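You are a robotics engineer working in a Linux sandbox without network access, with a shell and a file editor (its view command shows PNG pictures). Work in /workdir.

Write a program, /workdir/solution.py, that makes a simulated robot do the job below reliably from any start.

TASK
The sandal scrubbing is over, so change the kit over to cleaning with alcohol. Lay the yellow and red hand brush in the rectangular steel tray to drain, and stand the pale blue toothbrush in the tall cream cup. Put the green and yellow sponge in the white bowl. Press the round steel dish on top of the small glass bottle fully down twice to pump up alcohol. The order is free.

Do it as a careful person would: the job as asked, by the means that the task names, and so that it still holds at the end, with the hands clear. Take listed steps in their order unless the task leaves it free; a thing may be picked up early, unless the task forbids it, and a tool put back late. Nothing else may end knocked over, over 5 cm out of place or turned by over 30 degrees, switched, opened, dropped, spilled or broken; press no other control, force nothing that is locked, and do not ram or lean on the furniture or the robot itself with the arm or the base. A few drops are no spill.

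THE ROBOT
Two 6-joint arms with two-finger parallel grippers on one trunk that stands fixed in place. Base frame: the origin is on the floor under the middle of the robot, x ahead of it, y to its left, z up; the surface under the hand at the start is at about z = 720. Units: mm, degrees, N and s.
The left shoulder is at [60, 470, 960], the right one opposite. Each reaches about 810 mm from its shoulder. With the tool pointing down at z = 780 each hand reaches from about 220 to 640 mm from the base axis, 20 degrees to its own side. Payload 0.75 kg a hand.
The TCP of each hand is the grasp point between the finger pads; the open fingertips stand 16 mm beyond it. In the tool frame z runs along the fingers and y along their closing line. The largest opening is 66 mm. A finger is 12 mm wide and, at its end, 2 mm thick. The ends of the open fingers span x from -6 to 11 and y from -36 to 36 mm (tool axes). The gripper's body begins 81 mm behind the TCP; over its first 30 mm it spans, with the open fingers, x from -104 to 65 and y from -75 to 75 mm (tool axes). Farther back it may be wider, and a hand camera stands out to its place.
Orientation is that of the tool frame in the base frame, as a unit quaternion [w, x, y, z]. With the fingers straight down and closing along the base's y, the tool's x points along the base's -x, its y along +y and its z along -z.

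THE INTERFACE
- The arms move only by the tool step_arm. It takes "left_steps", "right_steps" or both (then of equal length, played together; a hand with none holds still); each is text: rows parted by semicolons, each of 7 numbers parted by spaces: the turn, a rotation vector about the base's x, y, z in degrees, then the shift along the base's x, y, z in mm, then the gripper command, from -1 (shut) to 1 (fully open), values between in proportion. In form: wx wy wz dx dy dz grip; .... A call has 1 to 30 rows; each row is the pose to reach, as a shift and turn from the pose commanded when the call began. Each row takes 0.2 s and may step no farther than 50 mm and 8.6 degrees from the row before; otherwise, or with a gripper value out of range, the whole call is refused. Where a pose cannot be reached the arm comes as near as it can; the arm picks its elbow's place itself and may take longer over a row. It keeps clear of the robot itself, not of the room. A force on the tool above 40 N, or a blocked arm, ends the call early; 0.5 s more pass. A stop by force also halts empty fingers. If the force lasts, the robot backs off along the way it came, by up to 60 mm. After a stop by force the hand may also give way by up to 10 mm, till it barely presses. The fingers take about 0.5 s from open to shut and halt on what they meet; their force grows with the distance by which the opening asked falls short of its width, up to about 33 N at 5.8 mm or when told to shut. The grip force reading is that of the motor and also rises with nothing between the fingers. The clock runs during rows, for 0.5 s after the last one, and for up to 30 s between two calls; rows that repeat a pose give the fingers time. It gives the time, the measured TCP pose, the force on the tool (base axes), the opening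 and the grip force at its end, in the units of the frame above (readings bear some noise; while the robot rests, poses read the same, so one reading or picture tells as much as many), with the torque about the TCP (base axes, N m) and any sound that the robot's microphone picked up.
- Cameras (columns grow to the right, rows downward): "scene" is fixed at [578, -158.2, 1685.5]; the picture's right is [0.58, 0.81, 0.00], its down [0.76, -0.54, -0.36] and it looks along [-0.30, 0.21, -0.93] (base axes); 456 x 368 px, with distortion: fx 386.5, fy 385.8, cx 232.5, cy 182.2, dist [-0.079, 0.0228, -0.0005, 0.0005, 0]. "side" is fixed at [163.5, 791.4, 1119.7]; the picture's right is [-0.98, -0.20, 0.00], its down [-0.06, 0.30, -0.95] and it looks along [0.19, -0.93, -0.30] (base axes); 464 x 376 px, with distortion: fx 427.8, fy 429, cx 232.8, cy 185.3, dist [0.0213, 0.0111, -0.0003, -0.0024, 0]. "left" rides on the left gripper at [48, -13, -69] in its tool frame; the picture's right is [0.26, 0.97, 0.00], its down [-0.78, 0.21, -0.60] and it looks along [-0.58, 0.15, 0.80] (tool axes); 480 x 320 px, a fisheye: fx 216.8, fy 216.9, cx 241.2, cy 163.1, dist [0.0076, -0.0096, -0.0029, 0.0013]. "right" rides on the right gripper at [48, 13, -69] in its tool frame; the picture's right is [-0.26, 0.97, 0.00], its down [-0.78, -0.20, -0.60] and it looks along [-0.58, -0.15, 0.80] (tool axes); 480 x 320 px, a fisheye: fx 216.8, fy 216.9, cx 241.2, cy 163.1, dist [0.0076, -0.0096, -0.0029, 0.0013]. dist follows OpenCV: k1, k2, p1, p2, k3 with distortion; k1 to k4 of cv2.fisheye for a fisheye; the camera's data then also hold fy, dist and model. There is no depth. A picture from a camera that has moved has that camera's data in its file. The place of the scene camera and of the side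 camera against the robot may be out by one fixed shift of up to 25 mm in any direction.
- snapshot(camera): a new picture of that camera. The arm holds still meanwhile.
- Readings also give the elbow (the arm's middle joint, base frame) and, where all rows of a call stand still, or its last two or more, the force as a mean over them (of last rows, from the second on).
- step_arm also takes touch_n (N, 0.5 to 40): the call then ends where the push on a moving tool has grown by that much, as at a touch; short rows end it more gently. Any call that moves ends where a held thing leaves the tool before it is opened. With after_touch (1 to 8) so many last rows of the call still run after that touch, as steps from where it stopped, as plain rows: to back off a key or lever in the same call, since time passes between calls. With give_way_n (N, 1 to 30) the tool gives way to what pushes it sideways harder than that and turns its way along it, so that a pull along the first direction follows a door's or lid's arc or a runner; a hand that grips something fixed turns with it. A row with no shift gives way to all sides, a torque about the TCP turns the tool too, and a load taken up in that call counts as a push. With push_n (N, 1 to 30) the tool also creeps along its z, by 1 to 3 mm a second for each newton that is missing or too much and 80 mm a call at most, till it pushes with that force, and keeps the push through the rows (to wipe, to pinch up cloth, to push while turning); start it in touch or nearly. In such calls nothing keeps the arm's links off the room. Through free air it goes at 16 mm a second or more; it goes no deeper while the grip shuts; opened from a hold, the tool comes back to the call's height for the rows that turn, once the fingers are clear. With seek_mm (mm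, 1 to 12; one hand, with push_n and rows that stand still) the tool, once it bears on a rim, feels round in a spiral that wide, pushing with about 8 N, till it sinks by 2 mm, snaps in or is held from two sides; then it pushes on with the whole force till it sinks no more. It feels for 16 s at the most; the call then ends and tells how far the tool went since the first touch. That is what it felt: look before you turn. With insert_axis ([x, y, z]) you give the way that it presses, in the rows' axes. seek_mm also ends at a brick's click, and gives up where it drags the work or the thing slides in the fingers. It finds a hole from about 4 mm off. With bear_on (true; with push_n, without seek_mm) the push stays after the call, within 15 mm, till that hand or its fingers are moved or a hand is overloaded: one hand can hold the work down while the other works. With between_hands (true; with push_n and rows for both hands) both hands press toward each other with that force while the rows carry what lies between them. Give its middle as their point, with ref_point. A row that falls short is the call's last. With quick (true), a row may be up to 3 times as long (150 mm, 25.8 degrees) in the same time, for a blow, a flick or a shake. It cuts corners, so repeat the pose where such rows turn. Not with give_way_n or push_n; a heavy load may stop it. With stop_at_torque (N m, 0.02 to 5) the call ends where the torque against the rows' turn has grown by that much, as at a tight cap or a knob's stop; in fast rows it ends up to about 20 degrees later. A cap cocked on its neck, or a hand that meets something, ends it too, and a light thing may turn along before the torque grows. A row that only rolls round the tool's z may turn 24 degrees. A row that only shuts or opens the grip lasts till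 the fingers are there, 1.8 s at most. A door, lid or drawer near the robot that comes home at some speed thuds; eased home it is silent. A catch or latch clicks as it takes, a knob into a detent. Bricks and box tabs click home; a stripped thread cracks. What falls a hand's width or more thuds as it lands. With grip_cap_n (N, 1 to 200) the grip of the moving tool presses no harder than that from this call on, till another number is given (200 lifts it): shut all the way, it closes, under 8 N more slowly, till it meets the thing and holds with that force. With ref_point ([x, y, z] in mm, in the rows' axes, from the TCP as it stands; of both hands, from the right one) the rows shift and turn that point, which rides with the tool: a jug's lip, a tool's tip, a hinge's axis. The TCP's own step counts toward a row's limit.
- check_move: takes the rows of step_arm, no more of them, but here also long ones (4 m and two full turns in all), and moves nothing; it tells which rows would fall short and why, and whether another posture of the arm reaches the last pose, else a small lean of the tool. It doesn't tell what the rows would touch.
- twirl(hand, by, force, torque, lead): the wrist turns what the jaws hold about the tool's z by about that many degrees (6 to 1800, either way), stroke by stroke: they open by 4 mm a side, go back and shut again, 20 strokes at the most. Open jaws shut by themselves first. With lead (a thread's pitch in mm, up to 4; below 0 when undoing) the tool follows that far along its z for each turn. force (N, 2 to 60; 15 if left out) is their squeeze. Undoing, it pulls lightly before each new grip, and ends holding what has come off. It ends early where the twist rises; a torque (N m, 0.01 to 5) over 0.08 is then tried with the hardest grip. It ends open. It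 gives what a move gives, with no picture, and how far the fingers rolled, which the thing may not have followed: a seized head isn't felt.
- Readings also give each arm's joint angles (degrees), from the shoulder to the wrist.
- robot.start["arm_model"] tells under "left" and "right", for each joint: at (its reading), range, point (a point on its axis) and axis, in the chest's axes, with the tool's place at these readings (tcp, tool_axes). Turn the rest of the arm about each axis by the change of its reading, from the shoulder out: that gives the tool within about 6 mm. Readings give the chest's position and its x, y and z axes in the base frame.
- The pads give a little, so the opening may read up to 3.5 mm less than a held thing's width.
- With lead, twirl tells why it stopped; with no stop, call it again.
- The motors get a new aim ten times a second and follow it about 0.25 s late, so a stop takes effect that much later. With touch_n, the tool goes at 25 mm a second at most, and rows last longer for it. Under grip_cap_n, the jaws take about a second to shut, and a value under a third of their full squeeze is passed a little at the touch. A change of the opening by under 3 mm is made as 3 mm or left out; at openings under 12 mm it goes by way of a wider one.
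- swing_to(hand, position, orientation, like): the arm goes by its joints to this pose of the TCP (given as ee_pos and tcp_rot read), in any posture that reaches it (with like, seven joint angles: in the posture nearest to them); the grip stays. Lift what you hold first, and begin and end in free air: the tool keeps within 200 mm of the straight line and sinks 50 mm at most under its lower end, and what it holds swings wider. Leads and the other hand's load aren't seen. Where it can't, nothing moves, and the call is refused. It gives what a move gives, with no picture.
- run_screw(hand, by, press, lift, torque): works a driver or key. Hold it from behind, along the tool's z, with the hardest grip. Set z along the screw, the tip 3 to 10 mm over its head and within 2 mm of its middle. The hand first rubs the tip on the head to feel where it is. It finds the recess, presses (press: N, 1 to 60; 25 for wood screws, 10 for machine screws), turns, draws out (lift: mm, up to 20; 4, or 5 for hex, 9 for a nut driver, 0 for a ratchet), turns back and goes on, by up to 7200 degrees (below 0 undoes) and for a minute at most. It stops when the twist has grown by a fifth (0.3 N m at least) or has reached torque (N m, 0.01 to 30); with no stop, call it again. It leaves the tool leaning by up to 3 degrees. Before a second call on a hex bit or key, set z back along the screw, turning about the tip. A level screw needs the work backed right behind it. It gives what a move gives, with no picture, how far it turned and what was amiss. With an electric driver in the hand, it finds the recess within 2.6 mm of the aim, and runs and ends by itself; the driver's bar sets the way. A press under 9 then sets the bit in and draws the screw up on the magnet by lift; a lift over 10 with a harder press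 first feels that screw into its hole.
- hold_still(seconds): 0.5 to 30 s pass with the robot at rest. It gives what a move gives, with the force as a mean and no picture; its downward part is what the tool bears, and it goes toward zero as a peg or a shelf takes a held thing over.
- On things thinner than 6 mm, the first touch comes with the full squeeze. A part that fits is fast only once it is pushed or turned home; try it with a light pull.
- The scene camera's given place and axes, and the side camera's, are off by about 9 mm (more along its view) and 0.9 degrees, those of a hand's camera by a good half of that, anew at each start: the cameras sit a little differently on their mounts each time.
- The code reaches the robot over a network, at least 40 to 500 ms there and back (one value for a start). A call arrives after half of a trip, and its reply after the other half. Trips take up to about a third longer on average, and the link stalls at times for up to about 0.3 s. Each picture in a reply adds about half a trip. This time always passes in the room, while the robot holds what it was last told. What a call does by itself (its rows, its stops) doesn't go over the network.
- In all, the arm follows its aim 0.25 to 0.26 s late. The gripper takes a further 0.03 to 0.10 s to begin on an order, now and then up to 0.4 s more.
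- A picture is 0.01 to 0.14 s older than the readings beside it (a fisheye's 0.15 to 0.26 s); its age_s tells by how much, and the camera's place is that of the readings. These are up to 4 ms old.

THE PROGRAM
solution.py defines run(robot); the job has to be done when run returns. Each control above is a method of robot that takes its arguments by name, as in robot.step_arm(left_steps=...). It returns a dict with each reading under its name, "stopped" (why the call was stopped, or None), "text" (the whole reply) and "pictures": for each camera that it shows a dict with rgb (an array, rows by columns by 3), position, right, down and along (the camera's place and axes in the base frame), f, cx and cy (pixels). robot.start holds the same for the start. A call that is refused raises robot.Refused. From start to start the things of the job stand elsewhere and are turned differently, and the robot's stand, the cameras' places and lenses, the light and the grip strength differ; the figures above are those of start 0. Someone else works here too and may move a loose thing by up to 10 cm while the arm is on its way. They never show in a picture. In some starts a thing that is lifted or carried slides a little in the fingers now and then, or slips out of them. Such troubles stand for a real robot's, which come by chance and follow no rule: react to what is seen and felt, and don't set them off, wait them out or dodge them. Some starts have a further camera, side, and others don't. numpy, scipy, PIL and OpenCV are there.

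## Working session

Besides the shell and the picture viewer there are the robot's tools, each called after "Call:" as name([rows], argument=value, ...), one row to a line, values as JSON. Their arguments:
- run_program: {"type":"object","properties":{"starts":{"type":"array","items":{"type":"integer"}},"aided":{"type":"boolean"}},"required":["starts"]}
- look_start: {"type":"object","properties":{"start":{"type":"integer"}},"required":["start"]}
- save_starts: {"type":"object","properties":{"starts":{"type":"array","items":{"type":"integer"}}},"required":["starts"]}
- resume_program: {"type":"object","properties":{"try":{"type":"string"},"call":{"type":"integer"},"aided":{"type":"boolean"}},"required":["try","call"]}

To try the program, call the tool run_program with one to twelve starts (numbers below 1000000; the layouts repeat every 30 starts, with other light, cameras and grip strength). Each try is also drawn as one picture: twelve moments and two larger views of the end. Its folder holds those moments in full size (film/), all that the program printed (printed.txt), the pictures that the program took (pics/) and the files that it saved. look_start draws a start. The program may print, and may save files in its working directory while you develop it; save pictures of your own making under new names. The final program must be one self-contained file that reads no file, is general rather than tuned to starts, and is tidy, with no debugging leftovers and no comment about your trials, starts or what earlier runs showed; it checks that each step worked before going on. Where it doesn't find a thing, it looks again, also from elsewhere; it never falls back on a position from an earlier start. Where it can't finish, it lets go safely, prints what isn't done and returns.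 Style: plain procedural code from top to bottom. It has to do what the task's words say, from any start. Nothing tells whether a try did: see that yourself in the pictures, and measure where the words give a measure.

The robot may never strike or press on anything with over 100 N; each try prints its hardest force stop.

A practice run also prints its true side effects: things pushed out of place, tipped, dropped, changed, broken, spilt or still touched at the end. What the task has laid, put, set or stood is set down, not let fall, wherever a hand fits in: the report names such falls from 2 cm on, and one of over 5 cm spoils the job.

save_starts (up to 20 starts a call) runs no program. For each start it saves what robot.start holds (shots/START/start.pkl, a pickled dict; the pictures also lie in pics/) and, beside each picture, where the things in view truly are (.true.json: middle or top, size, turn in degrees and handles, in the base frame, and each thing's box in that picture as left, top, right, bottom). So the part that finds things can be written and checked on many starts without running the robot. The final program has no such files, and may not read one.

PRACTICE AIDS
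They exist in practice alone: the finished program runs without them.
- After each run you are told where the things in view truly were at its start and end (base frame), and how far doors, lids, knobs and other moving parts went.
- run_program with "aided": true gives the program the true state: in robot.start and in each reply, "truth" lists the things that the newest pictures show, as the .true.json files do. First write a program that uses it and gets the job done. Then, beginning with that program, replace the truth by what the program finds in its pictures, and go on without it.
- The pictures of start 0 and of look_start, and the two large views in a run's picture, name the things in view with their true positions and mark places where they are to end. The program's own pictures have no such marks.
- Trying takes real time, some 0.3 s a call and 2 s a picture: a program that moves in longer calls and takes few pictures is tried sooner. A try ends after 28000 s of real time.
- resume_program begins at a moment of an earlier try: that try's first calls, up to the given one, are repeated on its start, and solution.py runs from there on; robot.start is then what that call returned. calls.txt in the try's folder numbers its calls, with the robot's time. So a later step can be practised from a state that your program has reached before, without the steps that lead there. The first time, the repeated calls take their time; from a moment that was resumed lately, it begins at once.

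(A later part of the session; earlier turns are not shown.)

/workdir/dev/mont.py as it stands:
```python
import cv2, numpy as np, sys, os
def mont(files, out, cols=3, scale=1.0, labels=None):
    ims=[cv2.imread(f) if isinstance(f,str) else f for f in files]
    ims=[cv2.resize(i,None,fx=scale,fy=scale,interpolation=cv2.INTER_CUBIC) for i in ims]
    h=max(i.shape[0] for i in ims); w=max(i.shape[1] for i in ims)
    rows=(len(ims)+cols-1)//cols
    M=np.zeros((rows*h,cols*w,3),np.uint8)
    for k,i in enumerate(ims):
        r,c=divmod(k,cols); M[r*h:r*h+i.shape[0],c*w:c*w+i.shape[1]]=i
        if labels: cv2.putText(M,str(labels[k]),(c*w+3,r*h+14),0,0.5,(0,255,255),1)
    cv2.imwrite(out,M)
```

Call:
run_program(starts=[0], aided=true)

```text
start 0: the program ran to its end; ended at 112 s after 130 calls; force stops 0; side effects: none; picture: runs/002_start0/film.png
truly, at the start (base frame, mm): yellow hand brush middle [343.0, 243.0, 732.0], turned -127.0 degrees; steel dish for used swabs middle [471.0, 271.0, 729.0], turned -97.0 degrees; pale blue toothbrush middle [468.0, 34.0, 727.0], turned -173.0 degrees; cream brush cup middle [484.0, 137.0, 768.0], turned 28.0 degrees; sponge middle [363.0, -76.0, 736.0]; white bowl middle [490.0, -115.0, 750.0], turned 178.0 degrees; steel pump dish middle [380.0, -290.0, 815.0], slid to -0.0 (shut 0.0, open 6.0); steel pump collar middle [380.0, -290.0, 768.0], turned -90.0 degrees; glass pump bottle middle [380.0, -290.0, 760.0], turned -90.0 degrees; nail brush middle [520.0, -300.0, 737.0], turned -90.0 degrees; black right sandal middle [716.0, 60.0, 760.0], turned 136.0 degrees
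truly, at the end (base frame, mm): yellow hand brush middle [343.0, 243.0, 732.0], turned -127.0 degrees; steel dish for used swabs middle [471.0, 271.0, 729.0], turned -97.0 degrees; pale blue toothbrush middle [468.0, 34.0, 727.0], turned -173.0 degrees; cream brush cup middle [484.0, 137.0, 768.0], turned 28.0 degrees; sponge middle [363.0, -76.0, 736.0]; white bowl middle [490.0, -115.0, 750.0], turned 178.0 degrees; steel pump dish middle [380.0, -290.0, 815.0], slid to -0.0 (shut 0.0, open 6.0); steel pump collar middle [380.0, -290.0, 768.0], turned -90.0 degrees; glass pump bottle middle [380.0, -290.0, 760.0], turned -90.0 degrees; nail brush middle [520.0, -300.0, 737.0], turned -90.0 degrees; white wipe middle [775.0, -291.0, 750.0], its own corners [[770.0, -213.0, 747.0], [708.0, -355.0, 721.0], [822.0, -379.0, 720.0], [794.0, -219.0, 744.0]], 58% lying open
truly, parts that move: steel pump dish slides from 0 (shut) to 6 (open) mm: -0 at the start, -0 to -0 on the way, -0 at the end
 t 90.0 d [ 90.1 -59.8 -58.3] err [-90.8  60.2  58.4] [  -0.91   -0.45 -144.25] F [-4.1, -4.6, -4.0] None [] 1.07
right t 90.8 d [ 90.8 -60.2 -58.4] err [-91.2  60.8  58.4] [  -0.76   -1.21 -143.74] F [-1.3, -2.2, -0.8] None [] 1.1
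snap right  0.63
right t 91.8 d [1. 0. 0.] err [-1.   0.1  0. ] [0. 0. 0.] F [-2.0, -2.6, -2.7] None [] 0.96
right t 92.7 d [1. 0. 0.] err [-1.1  0.   0.1] [0. 0. 0.] F [-7.9, -8.4, -4.7] None [] 0.87
right t 93.5 d [2. 0. 0.] err [-1.4  0.3  1.5] [ 0.04 -0.11  0.  ] F [-12.5, -11.6, -5.0] None [] 0.9
right t 94.3 d [-2.  0.  0.] err [2.3 0.3 0.5] [ 0.14 -0.07  0.  ] F [-7.0, -6.0, -2.3] None [] 0.91
right t 95.1 d [-2.  0.  0.] err [ 1.5  0.5 -0.3] [0. 0. 0.] F [5.7, 4.0, 3.4] None [] 1.05
right t 96.0 d [-4.  0.  0.] err [ 0.2  0.7 -3.1] [-0.47  0.33 -0.  ] F [11.2, 7.7, 4.4] None [] 1.26
right t 96.8 d [0. 2. 0.] err [-0.9 -1.3 -0.1] [0. 0. 0.] F [3.8, 3.8, 1.0] None [] 1.0
right t 97.6 d [0. 2. 0.] err [-0.6 -1.1 -0.2] [0. 0. 0.] F [-2.2, -2.2, -1.3] None [] 1.02
right t 98.4 d [ 0. -2.  0.] err [0.1 2.  0.1] [0. 0. 0.] F [2.8, 2.9, 0.9] None [] 0.93
right t 99.3 d [ 0. -2.  0.] err [ 0.2  1.8 -0.1] [ 0.   -0.   -0.14] F [9.7, 9.6, 4.0] None [] 0.82
right t 100.1 d [ 0. -4.  0.] err [ 0.4  0.  -3.4] [-0.22  0.29 -0.  ] F [12.8, 12.1, 3.1] None [] 0.81
right t 100.9 d [0. 0. 2.] err [-0.4 -0.5 -2.4] [0. 0. 0.] F [10.6, 10.6, -0.5] None [] 0.99
right t 101.9 d [0. 0. 2.] err [-0.9 -1.3 -1.9] [-0.25  0.4  -0.  ] F [7.8, 7.8, -3.0] None [] 1.36
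right t 102.8 d [ 0.  0. -2.] err [1.2 0.2 2.2] [ 0.22 -0.29  0.  ] F [11.2, 11.7, 0.8] None [] 0.93
right t 103.6 d [ 0.  0. -2.] err [0.7 0.5 1.2] [ 0.18 -0.18  0.  ] F [14.9, 12.4, 2.0] None [] 0.96
right t 104.4 d [ 0.  0. -4.] err [-0.6 -0.6  0.3] [0. 0. 0.] F [12.4, 12.8, 2.2] None [] 1.17
right t 105.4 d [0. 0. 0.] err [-0.5 -0.4 -0.5] [0. 0. 0.] F [14.1, 12.3, 1.8] None [] 1.34
50.0 0.0
snap right  0.93
right t 106.8 d [0. 0. 0.] err [-0.1 -0.2 -0.1] [0. 0. 0.] F [9.9, 9.6, 1.0] None [] 1.29
33.0 0.0
snap right  0.88
right t 108.0 d [0. 0. 0.] err [-0.1 -0.1  0. ] [0. 0. 0.] F [11.4, 10.6, 0.9] None [] 1.02
17.0 0.2
snap right  0.66
right t 109.2 d [0. 0. 0.] err [-0.1 -0.1  0. ] [0. 0. 0.] F [9.5, 9.7, 1.7] None [] 1.06
0.0 25.9
snap right  0.64
right t 110.6 d [0. 0. 0.] err [-0.1 -0.1  0.1] [0. 0. 0.] F [5.8, 5.1, -1.2] None [] 1.24
65.5 0.1
snap right  0.6
right t 111.6 d [ -83.6 -207.5   51.7] err [ 83.7 207.5 -51.7] [  -1.36   -1.51 -143.63] F [11.8, 11.3, 1.8] None [] 1.12
```

```bash
cd /workdir; ls runs/002_start0 runs/002_start0/pics | head -40; head -c 14000 runs/002_start0/printed.txt
```

```text
runs/002_start0:
calls.txt
film
film.png
log.pkl
pics
printed.txt
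solution.py

runs/002_start0/pics:
000_left.json
000_left.png
000_right.json
000_right.png
000_scene.json
000_scene.png
000_side.json
000_side.png
002_right.json
002_right.png
004_scene.json
004_scene.png
007_left.json
007_left.png
011_left.json
011_left.png
014_left.json
014_left.png
018_left.json
018_left.png
022_left.json
022_left.png
025_left.json
025_left.png
029_left.json
029_left.png
032_left.json
032_left.png
036_left.json
036_left.png
right t 2.0 d [ -25.6 -260.8  -31.4] err [2.1 1.9 4.5] [0.23 0.69 0.11] F [13.1, 4.5, 4.4] None [] 1.94
time: 2.0
left_ee_pos: [373.7, 187.8, 1001.3]
left_tcp_rot: [-0.004, 0.0, 1.0, 0.005]
left_ft_force: [-4.2, 3.6, -2.8]
left_moment: [-0.28, -0.16, 0.02]
left_width: 65.9
left_grasp_force: 0.3
left_joint angles: [42.0, 13.3, 0.0, 83.8, -0.1, 83.7, 41.9]
left_elbow: [154.1, 385.0, 1238.0]
right_ee_pos: [302.1, -398.1, 1004.5]
right_tcp_rot: [-0.006, -0.001, 1.0, 0.002]
right_ft_force: [13.1, 4.5, 4.4]
right_moment: [-0.17, 0.28, 0.01]
right_width: 65.9
right_grasp_force: 0.0
right_joint angles: [16.2, -18.6, 0.0, 120.0, 0.4, 79.3, 16.0]
right_elbow: [21.8, -481.2, 1263.1]
right joints allow a turn about the tool's z of: [160.0, -190.0]
chest position: [0.0, -0.0, 960.0]
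chest axes: [[1.0, 0.0, 0.0], [0.0, 1.0, 0.0], [0.0, 0.0, 1.0]]
snap right ['stopped', 'text', 'taken', 'truth', 'pictures'] 0.71
taken
left t 4.0 d [-73.7 212.2  -1.3] err [ 2.8 -2.8  3.5] [-0.23  0.11  0.  ] F [12.0, -5.0, 2.8] None [] 1.56
snap scene ['stopped', 'text', 'taken', 'truth', 'pictures'] 0.48
left t 6.0 d [  97.2 -197.2  -53.5] err [-5.7  6.5  0.4] [-0.34 -0.11  0.23] F [-13.6, 9.7, -4.3] None [] 1.62
left t 6.8 d [ 5.7 -6.5 -0.4] err [ 0.  -0.7  0.1] [ 0.34  0.   -0.34] F [-13.9, 12.2, -3.1] None [] 0.83
snap left  0.6
left t 8.8 d [ 0.   0.7 -0.1] err [ 0.1 -1.9 -0.9] [-0.25  0.6   0.44] F [-12.8, 9.6, -1.6] None [] 2.05
left t 9.6 d [-0.1  1.9  0.9] err [ 2.5 -1.6 -0.8] [-0.15 -0.06 -0.13] F [4.3, -2.3, 3.6] None [] 0.9
snap left  0.83
left t 11.8 d [-2.5  1.6  0.8] err [ 0.3 -0.1 -2.1] [-0.32  0.81 -0.16] F [3.2, -3.4, 0.6] None [] 1.98
left t 12.7 d [-0.3  0.1  2.1] err [ 1.1  0.8 -2.2] [ 0.08  0.41 -0.16] F [7.5, -4.5, 1.6] None [] 0.69
snap left  0.64
left t 14.7 d [-1.1 -0.8  2.2] err [-1.5 -1.1 -2.4] [-0.29  1.    0.18] F [1.6, -3.1, -3.0] None [] 1.93
left t 15.5 d [1.5 1.1 2.4] err [ 0.2  0.1 -2.8] [-0.07  0.47  0.03] F [11.8, -9.9, 0.5] None [] 1.12
snap left  0.76
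left t 20.9 d [-0.2 -0.1  2.8] err [-2.1  1.5  9. ] [ 1.76  2.34 -0.69] F [-9.8, 7.3, -3.9] None [] 5.75
left t 21.7 d [ 2.1 -1.5 -9. ] err [ 1.6 -0.5 -3.3] [0.27 0.85 0.03] F [10.3, -8.4, 3.1] None [] 1.06
snap left  0.6
left t 23.7 d [-1.6  0.5  3.3] err [ 1.2 -0.4 -5.5] [ 1.38 -0.24  0.32] F [13.2, -10.9, 1.6] None [] 2.09
left t 24.5 d [-1.2  0.4  5.5] err [-0.4 -1.2 -2. ] [ 0.32  0.32 -0.16] F [13.3, -12.8, 0.5] None [] 0.89
snap left  0.6
left t 27.7 d [0.4 1.2 2. ] err [-2.1  1.5 11.7] [-0.95  2.15  1.22] F [-18.6, 11.7, -3.9] None [] 3.23
left t 28.6 d [  2.1  -1.5 -11.7] err [ 3.3 -0.3  4.6] [-0.38 -0.3  -0.17] F [4.0, -2.4, 6.1] None [] 1.16
snap left  0.67
left t 30.4 d [-3.3  0.3 -4.6] err [ -0.7   0.1 -15.4] [1.37 1.7  0.13] F [13.4, -12.2, -0.5] None [] 1.56
left t 31.2 d [ 0.7 -0.1 15.4] err [-0.1 -0.2 -0.5] [ 0.13 -0.28 -0.09] F [12.9, -11.2, 0.0] None [] 1.28
snap left  0.7
left t 32.8 d [ -49.9 -149.8    0.5] err [-0.1  3.6  9.6] [-0.8  -1.49  0.11] F [-12.6, 18.7, -4.9] None [] 1.58
left t 33.6 d [ 0.1 -3.6 -9.6] err [-0.2 -1.6  0.6] [0.11 0.11 0.23] F [-14.3, 20.2, -5.0] None [] 1.18
snap left  0.64
left t 34.8 d [  0.2   1.6 -70.6] err [-0.5 -1.3  4.4] [-0.34 -0.23  0.23] F [1.6, -4.3, 6.6] None [] 1.21
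left t 35.6 d [ 0.5  1.3 -4.4] err [-0.9 -0.5 -1.6] [-0.11  0.   -0.23] F [-1.6, 0.2, 4.3] None [] 0.77
snap left  0.71
left t 37.9 d [-49.1 250.5   1.6] err [ 0.6 -4.3 -5.5] [ 0.8   1.15 -0.46] F [12.4, -8.9, -2.4] None [] 2.0
left t 38.7 d [-0.6  4.3  5.5] err [-0.1  1.4  0.4] [0.   0.   0.34] F [12.0, -10.0, -3.2] None [] 1.23
snap left  0.66
left t 40.5 d [180.1 -51.4  19.6] err [-4.7  3.8  2.7] [-0.46 -0.69  0.23] F [-17.3, 7.9, -2.1] None [] 1.81
left t 41.3 d [ 4.7 -3.8 -2.7] err [2.4 0.6 0.3] [-0.34 -0.34 -0.11] F [-18.5, 8.7, -2.9] None [] 0.98
snap left  0.65
left t 42.3 d [1. 0. 0.] err [-0.4 -0.4 -0.8] [ 0.11  0.34 -0.  ] F [-18.4, 10.1, -2.5] None [] 0.96
left t 43.1 d [1. 0. 0.] err [-0.4 -0.3  0.6] [0. 0. 0.] F [-17.9, 9.4, -1.9] None [] 0.78
left t 44.0 d [2. 0. 0.] err [-0.3 -0.9 -0.1] [0. 0. 0.] F [-18.1, 8.9, -2.0] None [] 1.23
left t 44.8 d [-2.  0.  0.] err [ 2.3 -0.1  0.4] [0. 0. 0.] F [0.2, -0.5, 3.5] None [] 1.08
left t 45.6 d [-2.  0.  0.] err [ 1.9  0.1 -0.9] [-0.   -0.11  0.  ] F [7.7, -4.0, 4.0] None [] 0.99
left t 46.4 d [-4.  0.  0.] err [-0.5  2.7 -6.5] [ 0.46  0.69 -0.  ] F [13.4, -7.1, 2.0] None [] 0.87
left t 47.3 d [0. 2. 0.] err [-0.4 -2.3 -0.4] [-0.11  0.    0.  ] F [11.1, -7.1, 1.3] None [] 0.8
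left t 48.1 d [0. 2. 0.] err [-0.6 -1.2 -0.8] [ 0.11  0.23 -0.  ] F [13.8, -7.7, 0.7] None [] 0.69
left t 48.9 d [ 0. -2.  0.] err [0.  2.1 0. ] [0. 0. 0.] F [7.1, -3.7, -1.5] None [] 0.74
left t 49.8 d [ 0. -2.  0.] err [-0.4  1.2 -0.3] [0. 0. 0.] F [3.3, -1.0, -2.3] None [] 1.08
left t 50.6 d [ 0. -4.  0.] err [-1.4  0.9  0.4] [0. 0. 0.] F [-11.0, 6.7, -3.0] None [] 0.89
left t 51.4 d [0. 0. 2.] err [ 0.2 -0.6 -0.1] [0. 0. 0.] F [-12.0, 7.0, -4.7] None [] 0.92
left t 52.2 d [0. 0. 2.] err [-0.8  0.1 -2. ] [0.   0.23 0.  ] F [-10.2, 5.8, -5.1] None [] 0.83
left t 53.1 d [ 0.  0. -2.] err [ 0.1 -0.1  2.3] [0. 0. 0.] F [-7.5, 4.6, -3.2] None [] 1.1
left t 53.9 d [ 0.  0. -2.] err [ 1.3 -0.7  2.3] [-0.12 -0.46  0.  ] F [5.5, -2.0, 0.5] None [] 0.76
left t 54.7 d [ 0.  0. -4.] err [ 1.6 -0.7  3. ] [-0.23 -0.46  0.  ] F [9.7, -4.2, 4.0] None [] 0.91
left t 55.7 d [0. 0. 0.] err [-0.1  0.  -0.1] [0. 0. 0.] F [1.3, -0.4, 0.7] None [] 1.34
50.0 0.0
snap left  0.7
left t 56.9 d [0. 0. 0.] err [-0.2  0.  -0.2] [0. 0. 0.] F [1.7, -1.1, 2.1] None [] 1.39
33.0 0.0
snap left  0.69
left t 58.1 d [0. 0. 0.] err [-0.1  0.  -0.1] [ 0.    0.11 -0.  ] F [2.2, -0.7, 1.4] None [] 1.15
16.0 0.0
snap left  0.67
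left t 59.4 d [0. 0. 0.] err [-0.1 -0.1 -0.1] [0. 0. 0.] F [-0.1, 1.0, 0.4] None [] 0.96
0.0 25.3
snap left  0.75
left t 60.9 d [0. 0. 0.] err [-0.2  0.   0. ] [0. 0. 0.] F [0.0, 0.7, -0.8] None [] 1.5
65.9 0.0
snap left  0.84
left t 63.1 d [-179.9  153.7  107.1] err [ 5.3 -3.1  4.3] [-0.23  0.11  0.  ] F [11.3, -5.5, 3.7] None [] 2.31
right t 64.9 d [100.1 200.1 -55.5] err [-4.4 -5.3 -1.6] [ 0.23 -0.46  0.11] F [-13.5, -11.8, -4.0] None [] 1.82
right t 65.7 d [4.4 5.3 1.6] err [ 2.   0.8 -0.8] [ 0.   -0.23  0.23] F [-14.4, -13.0, -3.5] None [] 0.77
snap right  0.61
right t 67.8 d [-2.  -0.8  0.8] err [ 1.9  3.  -0.3] [ 0.19  0.45 -0.84] F [3.0, 1.9, 3.9] None [] 1.82
right t 68.6 d [-1.9 -3.   0.3] err [ 0.4  1.1 -3.1] [-0.22  0.53  0.18] F [9.6, 7.6, 3.8] None [] 1.17
snap right  0.63
right t 70.6 d [-0.4 -1.1  3.1] err [-0.1  0.9 -4.3] [0.08 0.89 0.16] F [12.3, 11.2, 3.2] None [] 1.81
right t 71.4 d [ 0.1 -0.9  4.3] err [ 0.6 -0.2 -4.3] [-0.16  0.81  0.4 ] F [6.2, 4.8, -3.2] None [] 0.88
snap right  0.65
right t 73.4 d [-0.6  0.2  4.3] err [-0.5  0.3 -1.8] [ 0.89  1.24 -0.54] F [11.7, 8.5, -3.0] None [] 1.99
right t 74.2 d [ 0.5 -0.3  1.8] err [ 1.1 -0.8  1.1] [ 0.11 -0.04  0.33] F [17.6, 12.7, 0.9] None [] 1.07
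snap right  0.66
right t 77.2 d [-1.1  0.8 -1.1] err [-3.5 -1.5  5.8] [  -1.46    2.31 -102.83] F [-8.1, -6.9, -7.1] None [] 3.26
right t 78.0 d [ 3.5  1.5 -5.8] err [-4.4 -0.8  6.2] [  -1.49    1.9  -102.36] F [-4.5, -5.7, -5.0] None [] 0.95
snap right  0.68
right t 79.0 d [ 4.4  0.8 -6.2] err [-4.6  0.1  6.4] [ -0.51   2.03 -57.  ] F [0.5, 0.1, -1.8] None [] 1.07
right t 79.9 d [ 4.6 -0.1 -6.4] err [-5.2  0.7  6.8] [ -0.51   2.03 -56.86] F [-8.5, -8.0, -5.8] None [] 1.0
snap right  0.58
right t 80.9 d [ 5.2 -0.7 -6.8] err [-6.1  2.   7.2] [ -27.57   -6.78 -144.03] F [-6.3, -6.4, -5.0] None [] 0.97
right t 81.7 d [ 6.1 -2.  -7.2] err [-6.7  2.8  7.3] [ -27.55   -6.81 -143.92] F [-6.7, -6.6, -4.5] None [] 0.96
snap right  0.6
right t 82.7 d [ 6.7 -2.8 -7.3] err [-6.5  3.   7.5] [  23.49    8.64 -144.68] F [-3.6, -3.6, -3.1] None [] 0.97
right t 83.5 d [ 6.5 -3.  -7.5] err [-7.3  4.3  7.8] [  23.7     8.13 -144.09] F [-5.2, -5.3, -2.9] None [] 0.92
snap right  0.66
right t 84.5 d [-42.7 145.7  -7.8] err [  42.1 -144.7    7.8] [  -1.68    0.3  -145.55] F [-6.1, -4.5, -4.2] None [] 1.1
right t 85.3 d [-42.1 144.7  -7.8] err [  41.3 -143.4    8.2] [  -1.68    0.3  -145.3 ] F [-7.1, -6.9, -6.3] None [] 1.19
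snap right  0.63
right t 86.3 d [-41.3 143.4 -78.2] err [  41.5 -143.    78.4] [  -1.37   -0.3  -144.97] F [2.0, -0.2, 0.1] None [] 1.15
right t 87.2 d [-41.5 143.  -78.4] err [  40.4 -141.7   78.4] [  -1.22   -0.3  -144.83] F [0.2, 0.3, -0.9] None [] 1.11
snap right  0.64
right t 88.2 d [ -90.4 -108.3  -78.4] err [ 90.1 109.   78.2] [  -1.21   -0.3  -144.61] F [-0.6, -1.2, -0.9] None [] 1.2
right t 89.0 d [ -90.1 -109.   -78.2] err [ 89.9 109.8  78.3] [  -1.06   -0.15 -144.47] F [4.6, 3.5, 2.1] None [] 0.97
snap right  0.64
right t 90.0 d [ 90.1 -59.8 -58.3] err [-90.8  60.2  58.4] [  -0.91   -0.45 -144.25] F [-4.1, -4.6, -4.0] None [] 1.07
right t 90.8 d [ 90.8 -60.2 -58.4] err [-91.2  60.8  58.4] [  -0.76   -1.21 -143.74] F [-1.3, -2.2, -0.8] None [] 1.1
snap right  0.63
right t 91.8 d [1. 0. 0.] err [-1.   0.1  0. ] [0. 0. 0.] F [-2.0, -2.6, -2.7] None [] 0.96
right t 92.7 d [1. 0. 0.] err [-1.1  0.   0.1] [0. 0. 0.] F [-7.9, -8.4, -4.7] None [] 0.87
right t 93.5 d [2. 0. 0.] err [-1.4  0.3  1.5] [ 0.04 -0.11  0.  ] F [-12.5, -11.6, -5.0] None [] 0.9
right t 94.3 d [-2.  0.  0.] err [2.3 0.3 0.5] [ 0.14 -0.07  0.  ] F [-7.0, -6.0, -2.3] None [] 0.91
right t 95.1 d [-2.  0.  0.] err [ 1.5  0.5 -0.3] [0. 0. 0.] F [5.7, 4.0, 3.4] None [] 1.05
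right t 96.0 d [-4.  0.  0.] err [ 0.2  0.7 -3.1] [-0.47  0.33 -0.  ] F [11.2, 7.7, 4.4] None [] 1.26
right t 96.8 d [0. 2. 0.] err [-0.9 -1.3 -0.1] [0. 0. 0.] F [3.8, 3.8, 1.0] None [] 1.0
right t 97.6 d [0. 2. 0.] err [-0.6 -1.1 -0.2] [0. 0. 0.] F [-2.2, -2.2, -1.3] None [] 1.02
right t 98.4 d [ 0. -2.  0.] err [0.1 2.  0.1] [0. 0. 0.] F [2.8, 2.9, 0.9] None [] 0.93
right t 99.3 d [ 0. -2.  0.] err [ 0.2  1.8 -0.1] [ 0.   -0.   -0.14] F [9.7, 9.6, 4.0] None [] 0.82
right t 100.1 d [ 0. -4.  0.] err [ 0.4  0.  -3.4] [-0.22  0.29 -0.  ] F [12.8, 12.1, 3.1] None [] 0.81
right t 100.9 d [0. 0. 2.] err [-0.4 -0.5 -2.4] [0. 0. 0.] F [10.6, 10.6, -0.5] None [] 0.99
right t 101.9 d [0. 0. 2.] err [-0.9 -1.3 -1.9] [-0.25  0.4  -0.  ] F [7.8, 7.8, -3.0] None [] 1.36
right t 102.8 d [ 0.  0. -2.] err [1.2 0.2 2.2] [ 0.22 -0.29  0.  ] F [11.2, 11.7, 0.8] None [] 0.93
right t 103.6 d [ 0.  0. -2.] err [0.7 0.5 1.2] [ 0.18 -0.18  0.  ] F [14.9, 12.4, 2.0] None [] 0.96
right t 104.4 d [ 0.  0. -4.] err [-0.6 -0.6  0.3] [0. 0. 0.] F [12.4, 12.8, 2.2] None [] 1.17
right t 105.4 d [0. 0. 0.] err [-0.5 -0.4 -0.5] [0. 0. 0.] F [14.1, 12.3, 1.8] None [] 1.34
50.0 0.0
snap right  0.93
right t 106.8 d [0. 0. 0.] err [-0.1 -0.2 -0.1] [0. 0. 0.] F [9.9, 9.6, 1.0] None [] 1.29
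33.0 0.0
snap right  0.88
right t 108.0 d [0. 0. 0.] err [-0.1 -0.1  0. ] [0. 0. 0.] F [11.4, 10.6, 0.9] None [] 1.02
17.0 0.2
snap right  0.66
right t 109.2 d [0. 0. 0.] err [-0.1 -0.1  0. ] [0. 0. 0.] F [9.5, 9.7, 1.7] None [] 1.06
0.0 25.9
snap right  0.64
right t 110.6 d [0. 0. 0.] err [-0.1 -0.1  0.1] [0. 0. 0.] F [5.8, 5.1, -1.2] None [] 1.24
65.5 0.1
snap right  0.6
right t 111.6 d [ -83.6 -207.5   51.7] err [ 83.7 207.5 -51.7] [  -1.36   -1.51 -143.63] F [11.8, 11.3, 1.8] None [] 1.12
```

View /workdir/runs/002_start0/film.png

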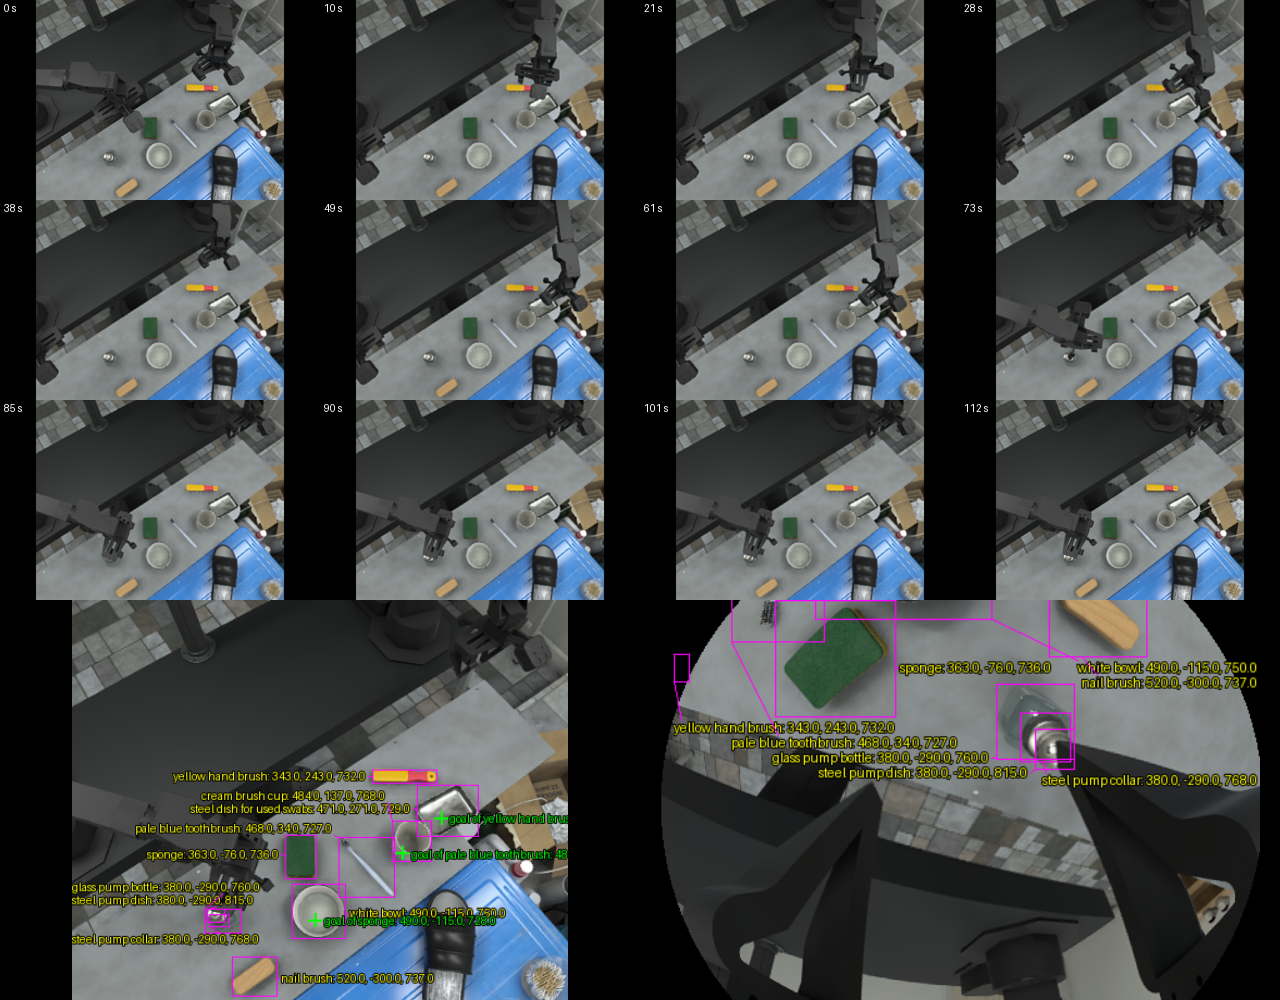

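```bash
cd /workdir; cat > dev/geo.py <<'E'
import numpy as np, cv2
from scipy.spatial.transform import Rotation as Rot
from scipy.optimize import least_squares
np.set_printoptions(suppress=True,linewidth=200,precision=2)
def R_of(q): return Rot.from_quat([q[1],q[2],q[3],q[0]]).as_matrix()
def rv(R): return np.degrees(Rot.from_matrix(R).as_rotvec())
def Rv(w): return Rot.from_rotvec(np.radians(w)).as_matrix()
def camR(p):
    M=np.array([p['right'],p['down'],p['along']],float).T
    u,_,v=np.linalg.svd(M); return u@v
def proj_c(p,X):
    X=np.asarray(X,float); k=p['dist']
    if p['model']=='fisheye':
        r=np.hypot(X[...,0],X[...,1])+1e-9; th=np.arctan2(r,X[...,2]); t2=th*th
        s=th*(1+t2*(k[0]+t2*(k[1]+t2*(k[2]+t2*k[3]))))/r
        x,y=X[...,0]*s,X[...,1]*s
    else:
        a,b=X[...,0]/X[...,2],X[...,1]/X[...,2]; r2=a*a+b*b; s=1+r2*(k[0]+r2*(k[1]+r2*k[4]))
        x=a*s+2*k[2]*a*b+k[3]*(r2+2*a*a); y=b*s+k[2]*(r2+2*b*b)+2*k[3]*a*b
    return np.stack([p['f']*x+p['cx'],p['fy']*y+p['cy']],-1)
def proj(p,X,R=None,c=None):
    R=camR(p) if R is None else R; c=p['position'] if c is None else c
    return proj_c(p,(np.asarray(X,float)-c)@R)
def corners(t):
    s=np.array(t['size'])/2; R=Rv([0,0,t['yaw']])
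    return np.array(t['centre'])+np.array([[a,b,c] for a in(-1,1) for b in(-1,1) for c in(-1,1)])*s@R.T
IDX=[0,1,3,4,5,6]
def fk(M,q):
    R=np.eye(3); t=np.zeros(3); J=[]
    for i,j in enumerate(IDX):
        a=np.array(M['axis'][j]); a=a/np.linalg.norm(a); p=np.array(M['point'][j])
        J.append((R@a,R@p+t))
        Rj=Rv(a*(q[i]-M['at'][j])); t=t+R@(p-Rj@p); R=R@Rj
    A=np.array(M['tool_axes']).T; u,_,v=np.linalg.svd(A)
    P=R@np.array(M['tcp'])+t
    Jm=np.array([np.r_[np.cross(a,P-p)*np.pi/180,a] for a,p in J]).T
    return P+[0,0,960],R@u@v,Jm
def ik(M,p,R,q):
    q=np.array(q,float)
    for _ in range(30):
        P,Q,J=fk(M,q); e=np.r_[p-P,rv(R@Q.T)]
        q+=np.clip(np.linalg.solve(J,e),-15,15)
        if abs(e).max()<1e-3: break
    return q
E
python3 - <<'E'
import sys; sys.path.insert(0,'dev')
from geo import *
import pickle
L=pickle.load(open('runs/002_start0/log.pkl','rb'))
S=L[0][1]
print(type(S['truth']), S['truth'][0] if isinstance(S['truth'],list) else S['truth'].keys())
for tag,r in L:
    if tag[0]=='snap' and tag[1]=='left':
        print(r['truth'][:3]); break
import json
for c in ['scene','left','right']:
  for t in json.load(open(f'shots/0/pics/000_{c}.true.json'))['things'][:4]:
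    if 'size' in t:
        uv=proj(S['pictures'][c],corners(t)); print(c,t['name'],t['box'],uv.min(0),uv.max(0))
E
```

```text
<class 'list'> {'name': 'yellow hand brush', 'centre': [343.0, 243.0, 732.0], 'size': [155.0, 32.0, 24.0], 'yaw': -127.0, 'tilt': 0, 'foot_top_z': [720.0, 744.0]}
[{'name': 'yellow hand brush', 'centre': [343.0, 243.0, 732.0], 'size': [155.0, 32.0, 24.0], 'yaw': -127.0, 'tilt': 0, 'foot_top_z': [720.0, 744.0]}, {'name': 'steel dish for used swabs', 'centre': [471.0, 271.0, 729.0], 'size': [130.0, 90.0, 18.0], 'yaw': -97.0, 'tilt': 0, 'foot_top_z': [720.0, 738.0]}, {'name': 'pale blue toothbrush', 'centre': [468.0, 34.0, 727.0], 'size': [177.0, 12.0, 15.0], 'yaw': -173.0, 'tilt': 0, 'foot_top_z': [720.0, 735.0]}]
scene yellow hand brush [276, 156, 335, 168] [273.52 156.65] [332.61 172.42]
scene steel dish for used swabs [317, 170, 373, 217] [310.82 169.6 ] [372.13 222.31]
scene pale blue toothbrush [245, 218, 296, 273] [243.4 219.3] [296.74 274.88]
scene cream brush cup [294, 203, 330, 240] [285.41 198.71] [332.57 248.29]
left yellow hand brush [250, 10, 318, 96] [239.79   0.93] [316.47  94.07]
left steel dish for used swabs [236, 95, 318, 158] [227.3  84.9] [316.1  156.84]
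left pale blue toothbrush [136, 42, 160, 112] [133.34  42.23] [147.55 139.23]
left cream brush cup [168, 95, 221, 159] [149.5   84.93] [221.32 164.05]
right yellow hand brush [403, 14, 456, 79] [397.7   14.34] [449.02  71.8 ]
right steel dish for used swabs [409, 76, 460, 129] [406.71  76.52] [451.84 117.26]
right pale blue toothbrush [340, 64, 356, 120] [333.87  65.1 ] [354.37 147.49]
right cream brush cup [376, 96, 430, 140] [367.16  85.01] [428.09 153.13]
```

```bash
cd /workdir; python3 - <<'E'
import sys; sys.path.insert(0,'dev')
from geo import *
from mont import *
import pickle,glob
L=pickle.load(open('runs/002_start0/log.pkl','rb'))
ims=[]
for tag,r in L:
    if tag[0]=='snap' and tag[1]=='left':
        p=r['pictures']['left']; im=p['rgb'][...,::-1].copy()
        for t in r['truth']:
            c=np.array(t['centre']); 
            if 'foot_top_z' in t: c[2]=t['foot_top_z'][1]
            if 'top_z' in t: c[2]=t['top_z']
            u=proj(p,c); cv2.drawMarker(im,tuple(int(round(x)) for x in u),(255,0,255),0,8)
        ims.append(im)
mont(ims[:16],'view/a.png',4,1.0,range(16))
S=L[0][1]
# joint tracking
for h in ['left']:
    M=S['arm_model'][h]; prev=S
    pc=np.array(S[h+'_ee_pos']); Rc=R_of(S[h+'_tcp_rot'])
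    for tag,r in L[1:]:
        if tag[0]=='move':
            if tag[1]==h:
                pc=pc+tag[2]-np.array(prev[h+'_ee_pos']); Rc=tag[3]@R_of(prev[h+'_tcp_rot']).T@Rc
                q=np.array(r[h+'_joint angles'])[IDX]; q0=np.array(prev[h+'_joint angles'])[IDX]
                P,Q,J=fk(M,q); qc=ik(M,pc,Rc,q)
                print('dq',(q-q0).round(1),'q-qc',(q-qc).round(2),'fkerr',(P-r[h+'_ee_pos']).round(1))
            prev=r
E
```

```text
dq [-25.5 -32.1  36.5   0.4  -5.1 -25.6] q-qc [ 0.22  0.52 -1.19  0.29  0.72  0.07] fkerr [-0.1 -0.1  0.1]
dq [ 21.7  34.1 -29.5  -0.1  -5.   22. ] q-qc [-0.31 -1.3   1.05  0.43 -0.15 -0.23] fkerr [ 0.1 -0.4  0.3]
dq [ 0.4  2.  -2.8 -0.4  1.3  0.1] q-qc [-0.2  -1.09  0.87  0.23  0.01 -0.24] fkerr [ 0.3 -0.  -0.3]
dq [ -0.2   0.2  -0.2   0.8   0.1 -44.8] q-qc [-0.24 -0.56  0.16  0.84  0.67 -0.17] fkerr [-0.1 -0.1  0.2]
dq [ 0.   0.   0.  -0.5 -0.5 -0.4] q-qc [-0.31 -0.08 -0.4   0.93  0.56 -0.37] fkerr [-0.1 -0.2  0.1]
dq [ -0.3   0.    0.3   0.6   0.4 -45.4] q-qc [-0.51  0.79 -1.25  1.24  1.68 -0.73] fkerr [ 0.   0.2 -0.1]
dq [ 0.1  0.   0.  -0.6 -0.1  0.2] q-qc [-0.78  1.23 -1.5   1.44  1.81 -1.28] fkerr [0.3 0.1 0. ]
dq [  0.1   0.    0.1   0.7   0.2 -44.8] q-qc [-0.24  2.01 -2.14  0.76  2.93 -0.41] fkerr [-0.   0.3 -0.3]
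dq [ 0.   0.   0.1 -0.5 -0.4 -0.1] q-qc [-0.39  2.43 -2.19  1.15  2.87 -0.73] fkerr [ 0.  -0.2 -0.4]
dq [  0.1   0.6  -3.2  -0.2   5.1 179.5] q-qc [ 0.55 -0.6   0.56 -1.02 -0.13  0.12] fkerr [ 0.3  0.1 -0.3]
dq [-0.1 -0.1  2.4  0.2 -4.4  0.5] q-qc [ 0.45  0.33 -0.31 -0.82  0.66  0.02] fkerr [-0.3 -0.3  0.3]
dq [ 0.7  0.   0.5 -1.6 -0.6 46.5] q-qc [ 0.59  1.53 -0.96 -1.32  1.17  0.71] fkerr [-0.2 -0.2  0.1]
dq [-0.4 -0.5  0.1  1.2  0.1 -1.1] q-qc [ 0.71  1.94 -1.15 -1.42  1.29  0.79] fkerr [ 0.2  0.3 -0.2]
dq [ -6.1  10.7 -16.8  13.1  23.7 -95. ] q-qc [-0.06 -0.85  0.78  0.25 -0.39  0.52] fkerr [0.3 0.4 0. ]
dq [ 0.8  0.4  0.2 -2.  -2.1 -0.9] q-qc [-0.16 -0.64 -0.44  0.31  0.36  0.17] fkerr [-0.3 -0.3 -0.3]
dq [ 11.5 -17.8  31.2 -27.8 -40.9  20.2] q-qc [-0.23  1.32 -0.43  0.55  0.35 -0.6 ] fkerr [-0.   0.1 -0.3]
dq [ 0.1 -2.2  0.4 -0.6 -0.5  0.4] q-qc [-0.16  1.2  -0.13  0.24  0.03 -0.27] fkerr [ 0.2  0.5 -0.1]
dq [ 10.6  21.9 -38.1  16.6  28.    2.5] q-qc [-0.04 -0.98  1.38 -0.46 -0.84 -0.17] fkerr [-0.2 -0.2  0.3]
dq [ 0.   2.5 -2.5  0.8  1.6  0. ] q-qc [ 0.05 -0.66  0.77 -0.44 -0.45  0.09] fkerr [ 0.  -0.   0.1]
dq [  0.    2.5   8.6   0.1 -11.5  -0.1] q-qc [ 0.15 -0.91  0.42 -0.33 -0.09  0.42] fkerr [-0.1 -0.2 -0.2]
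dq [ 0.   0.3  0.5  0.  -0.6 -0.4] q-qc [ 0.28 -1.04  0.8  -0.32 -0.56  0.37] fkerr [-0.2 -0.3  0.7]
dq [-19.6 -34.7  55.2   0.  -19.1 -19.9] q-qc [ 0.76  0.73 -0.78  0.04  0.48  0.23] fkerr [ 0.3 -0.4  0.3]
dq [-0.9 -2.2  1.3  0.  -0.4  0. ] q-qc [ 0.48  0.54 -0.63  0.03  0.63  0.4 ] fkerr [0.4 0.1 0.4]
dq [ -7.6  26.7 -43.8   0.1  16.3  -7.8] q-qc [ 0.16 -1.31  1.66  0.07 -0.63  0.22] fkerr [0.2 0.2 0.3]
dq [ 0.   1.9 -2.7  0.   1.2 -0.4] q-qc [-0.03 -1.23  1.49  0.17 -0.95 -0.17] fkerr [ 0.2 -0.3  0.4]
dq [ 0.   0.4 -0.4  0.   0.4  0. ] q-qc [ 0.03 -1.    1.38  0.17 -0.67 -0.11] fkerr [-0.2 -0.1 -0.1]
dq [ 0.   0.1 -0.2  0.   0.2  0. ] q-qc [ 0.08 -1.07  1.46  0.17 -0.58 -0.06] fkerr [-0.6  0.1 -0.6]
dq [ 0.   0.3 -0.7  0.   0.2  0. ] q-qc [ 0.19 -1.11  1.34  0.17 -0.62  0.05] fkerr [ 0.1 -0.2  0.5]
dq [ 0.   0.1 -0.1  0.   0.1  0. ] q-qc [ 0.08 -0.67  0.66  0.17 -0.28 -0.06] fkerr [-0.2 -0.1 -0.2]
dq [ 0.   0.   0.2  0.  -0.3  0. ] q-qc [-0.03 -0.33  0.29  0.17 -0.35 -0.17] fkerr [-0.1 -0.2 -0.3]
dq [ 0.  -0.1  1.3  0.  -0.5  0.1] q-qc [-0.25  0.24  0.46  0.16 -0.39 -0.29] fkerr [ 0.  -0.6  0.6]
dq [ 0.   0.   0.1  0.  -0.1  0. ] q-qc [-0.04  0.41  0.27  0.17 -0.37 -0.08] fkerr [ 0.3 -0.2  0.5]
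dq [-0.1  0.   0.3  0.  -0.1 -0.1] q-qc [ 0.08  0.58  0.28  0.17 -0.35  0.04] fkerr [ 0.2  0.3 -0.2]
dq [0. 0. 0. 0. 0. 0.] q-qc [-0.14  0.41  0.57  0.17 -0.47 -0.18] fkerr [ 0.2  0.2 -0.2]
dq [0.1 0.  0.  0.  0.  0.2] q-qc [-0.25  0.24  0.86  0.16 -0.59 -0.19] fkerr [0.2 0.2 0.1]
dq [ 0.5  0.  -0.1  0.   0.1  0.3] q-qc [-0.17 -0.12  1.35  0.16 -0.73 -0.31] fkerr [-0.2 -0.4  0.2]
dq [ 0.   0.  -0.3  0.   0.3  0.1] q-qc [-0.17  0.01  1.24  0.16 -0.74 -0.21] fkerr [ 0.1 -0.1 -0.2]
dq [ 0.   0.  -0.1  0.   0.4  0. ] q-qc [-0.17  0.14  1.33  0.16 -0.66 -0.21] fkerr [0.1 0.2 0.3]
dq [0. 0. 0. 0. 0. 0.] q-qc [-0.17  0.01  1.14  0.16 -0.34 -0.21] fkerr [0.  0.3 0. ]
dq [ 0.   0.   0.   0.  -0.4  0. ] q-qc [-0.17 -0.12  0.95  0.16 -0.43 -0.21] fkerr [-0.   0.4 -0.3]
dq [ 0.   0.   0.1  0.  -0.7  0. ] q-qc [-0.17 -0.38  0.69  0.16 -0.5  -0.21] fkerr [0.1 0.2 0.2]
dq [0.  0.  0.1 0.  0.  0. ] q-qc [-0.17 -0.38  0.79  0.16 -0.5  -0.21] fkerr [-0.3  0.4 -0.2]
dq [0.1 0.  0.  0.  0.  0. ] q-qc [-0.07 -0.38  0.79  0.16 -0.5  -0.21] fkerr [-0.5 -0.3 -0. ]
dq [0. 0. 0. 0. 0. 0.] q-qc [-0.07 -0.38  0.79  0.16 -0.5  -0.21] fkerr [-0.4 -0.3  0.1]
dq [0. 0. 0. 0. 0. 0.] q-qc [-0.07 -0.38  0.79  0.16 -0.5  -0.21] fkerr [-0.3 -0.2  0.2]
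dq [0. 0. 0. 0. 0. 0.] q-qc [-0.07 -0.38  0.79  0.16 -0.5  -0.21] fkerr [-0.1 -0.2  0.2]
dq [-11.6 -46.6  37.9   0.1   8.6 -11.4] q-qc [-0.19  0.69 -1.29  0.5   0.6  -0.3 ] fkerr [ 0.2 -0.2  0.2]
```

View /workdir/view/a.png

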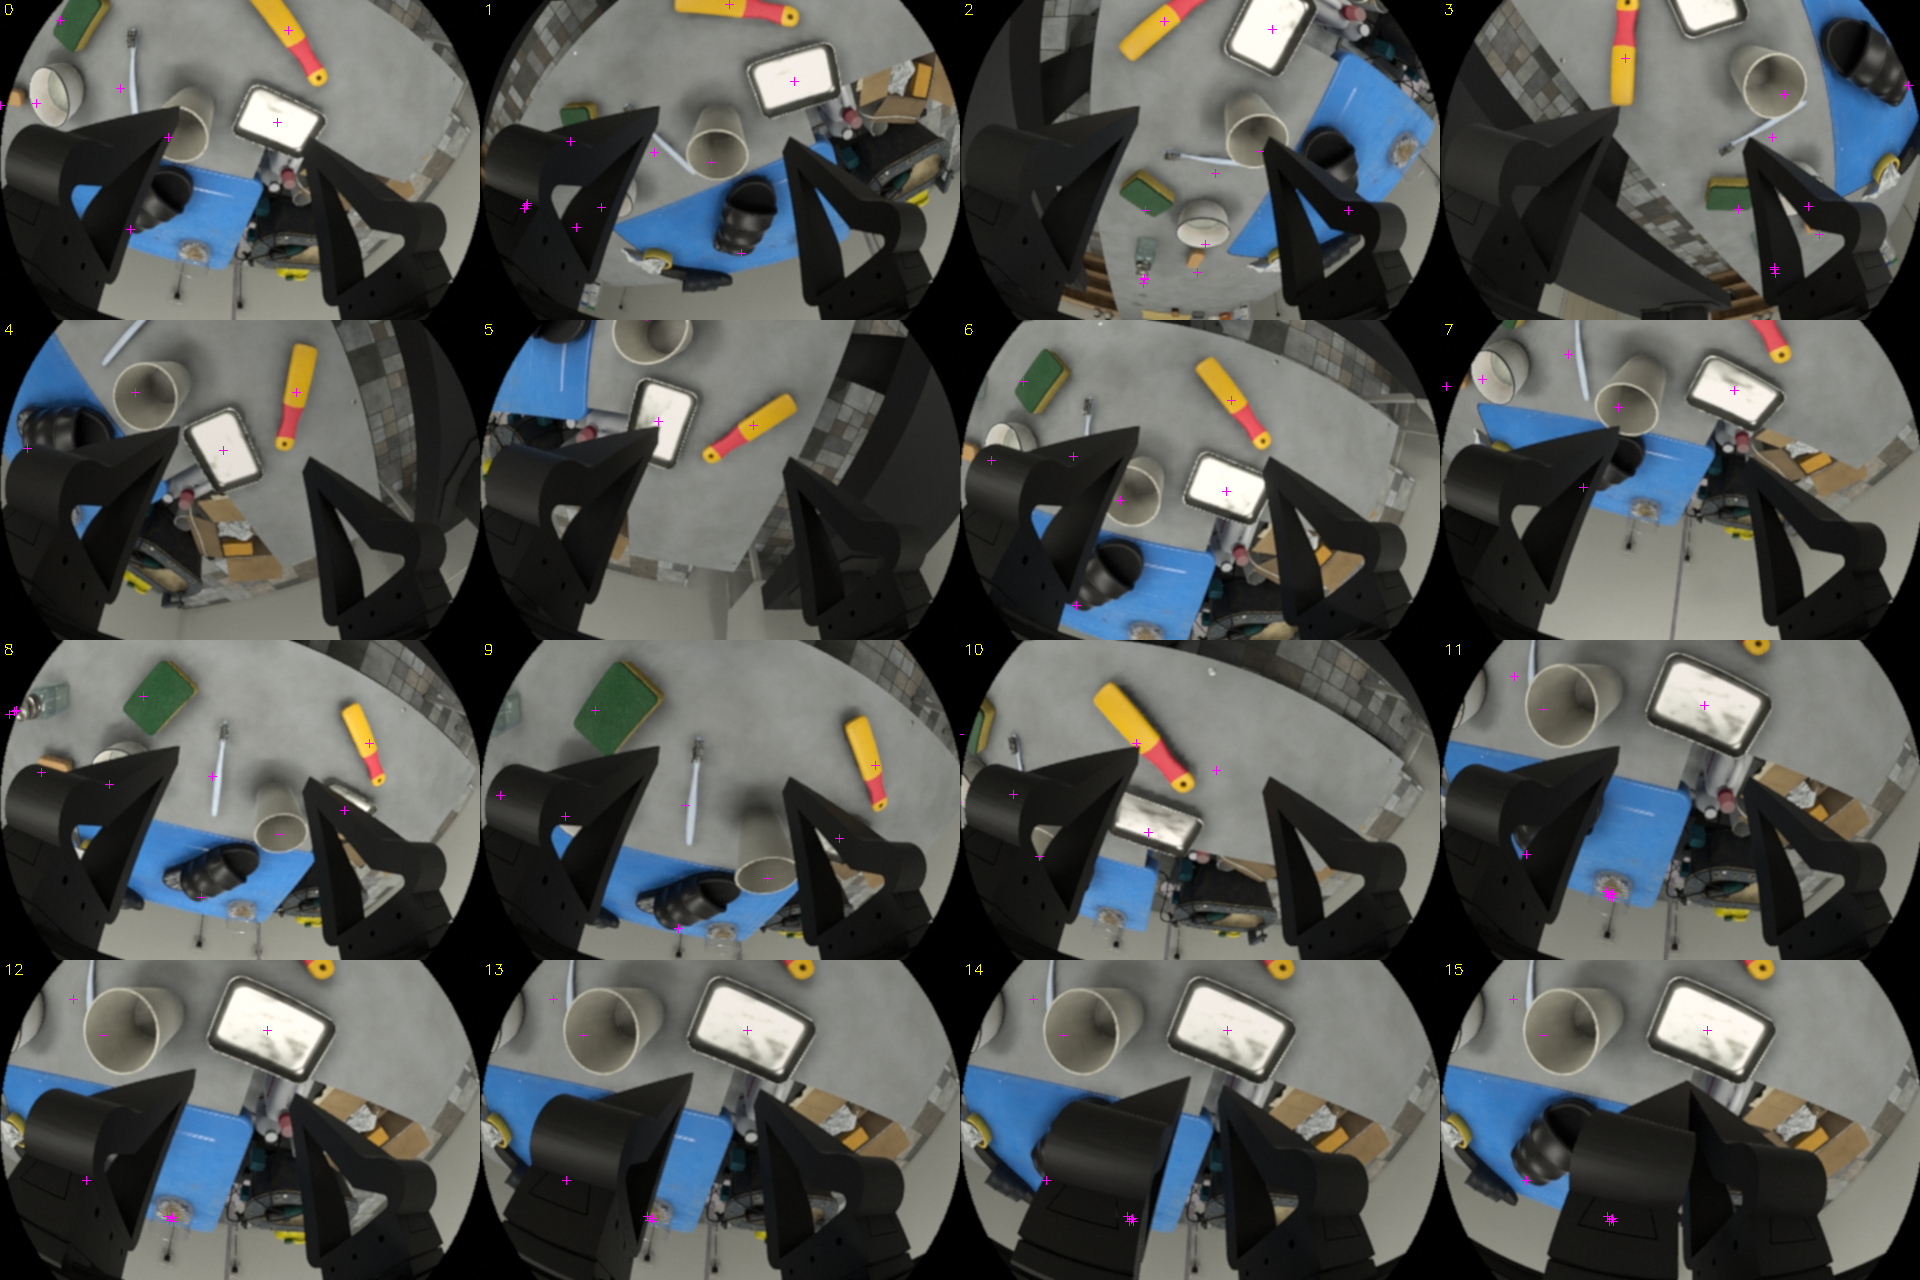

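```bash
cd /workdir; python3 - <<'E'
import sys; sys.path.insert(0,'dev')
from mont import *
import json
ims=[]
for name,starts in [('glass pump bottle',[2,5,6,7]),('yellow hand brush',[0,5,9,11]),('pale blue toothbrush',[2,9,5,6]),('white bowl',[2,6,9,3]),('steel dish for used swabs',[4,10,0,1])]:
    for s in starts:
        t=[t for t in json.load(open(f'shots/{s}/pics/000_side.true.json'))['things'] if t['name']==name][0]
        b=t['box']; cx,cy=(b[0]+b[2])/2,(b[1]+b[3])/2-(12 if 'pump' in name else 0)
        im=cv2.imread(f'shots/{s}/pics/000_side.png')
        ims.append(cv2.getRectSubPix(im,(110,80 if 'pump' not in name else 100),(cx,cy))[-80:] if 'pump' not in name else cv2.getRectSubPix(im,(110,80),(cx,cy-5)))
mont(ims,'view/a.png',4,3.2)
E
```

```text
(no output)
```

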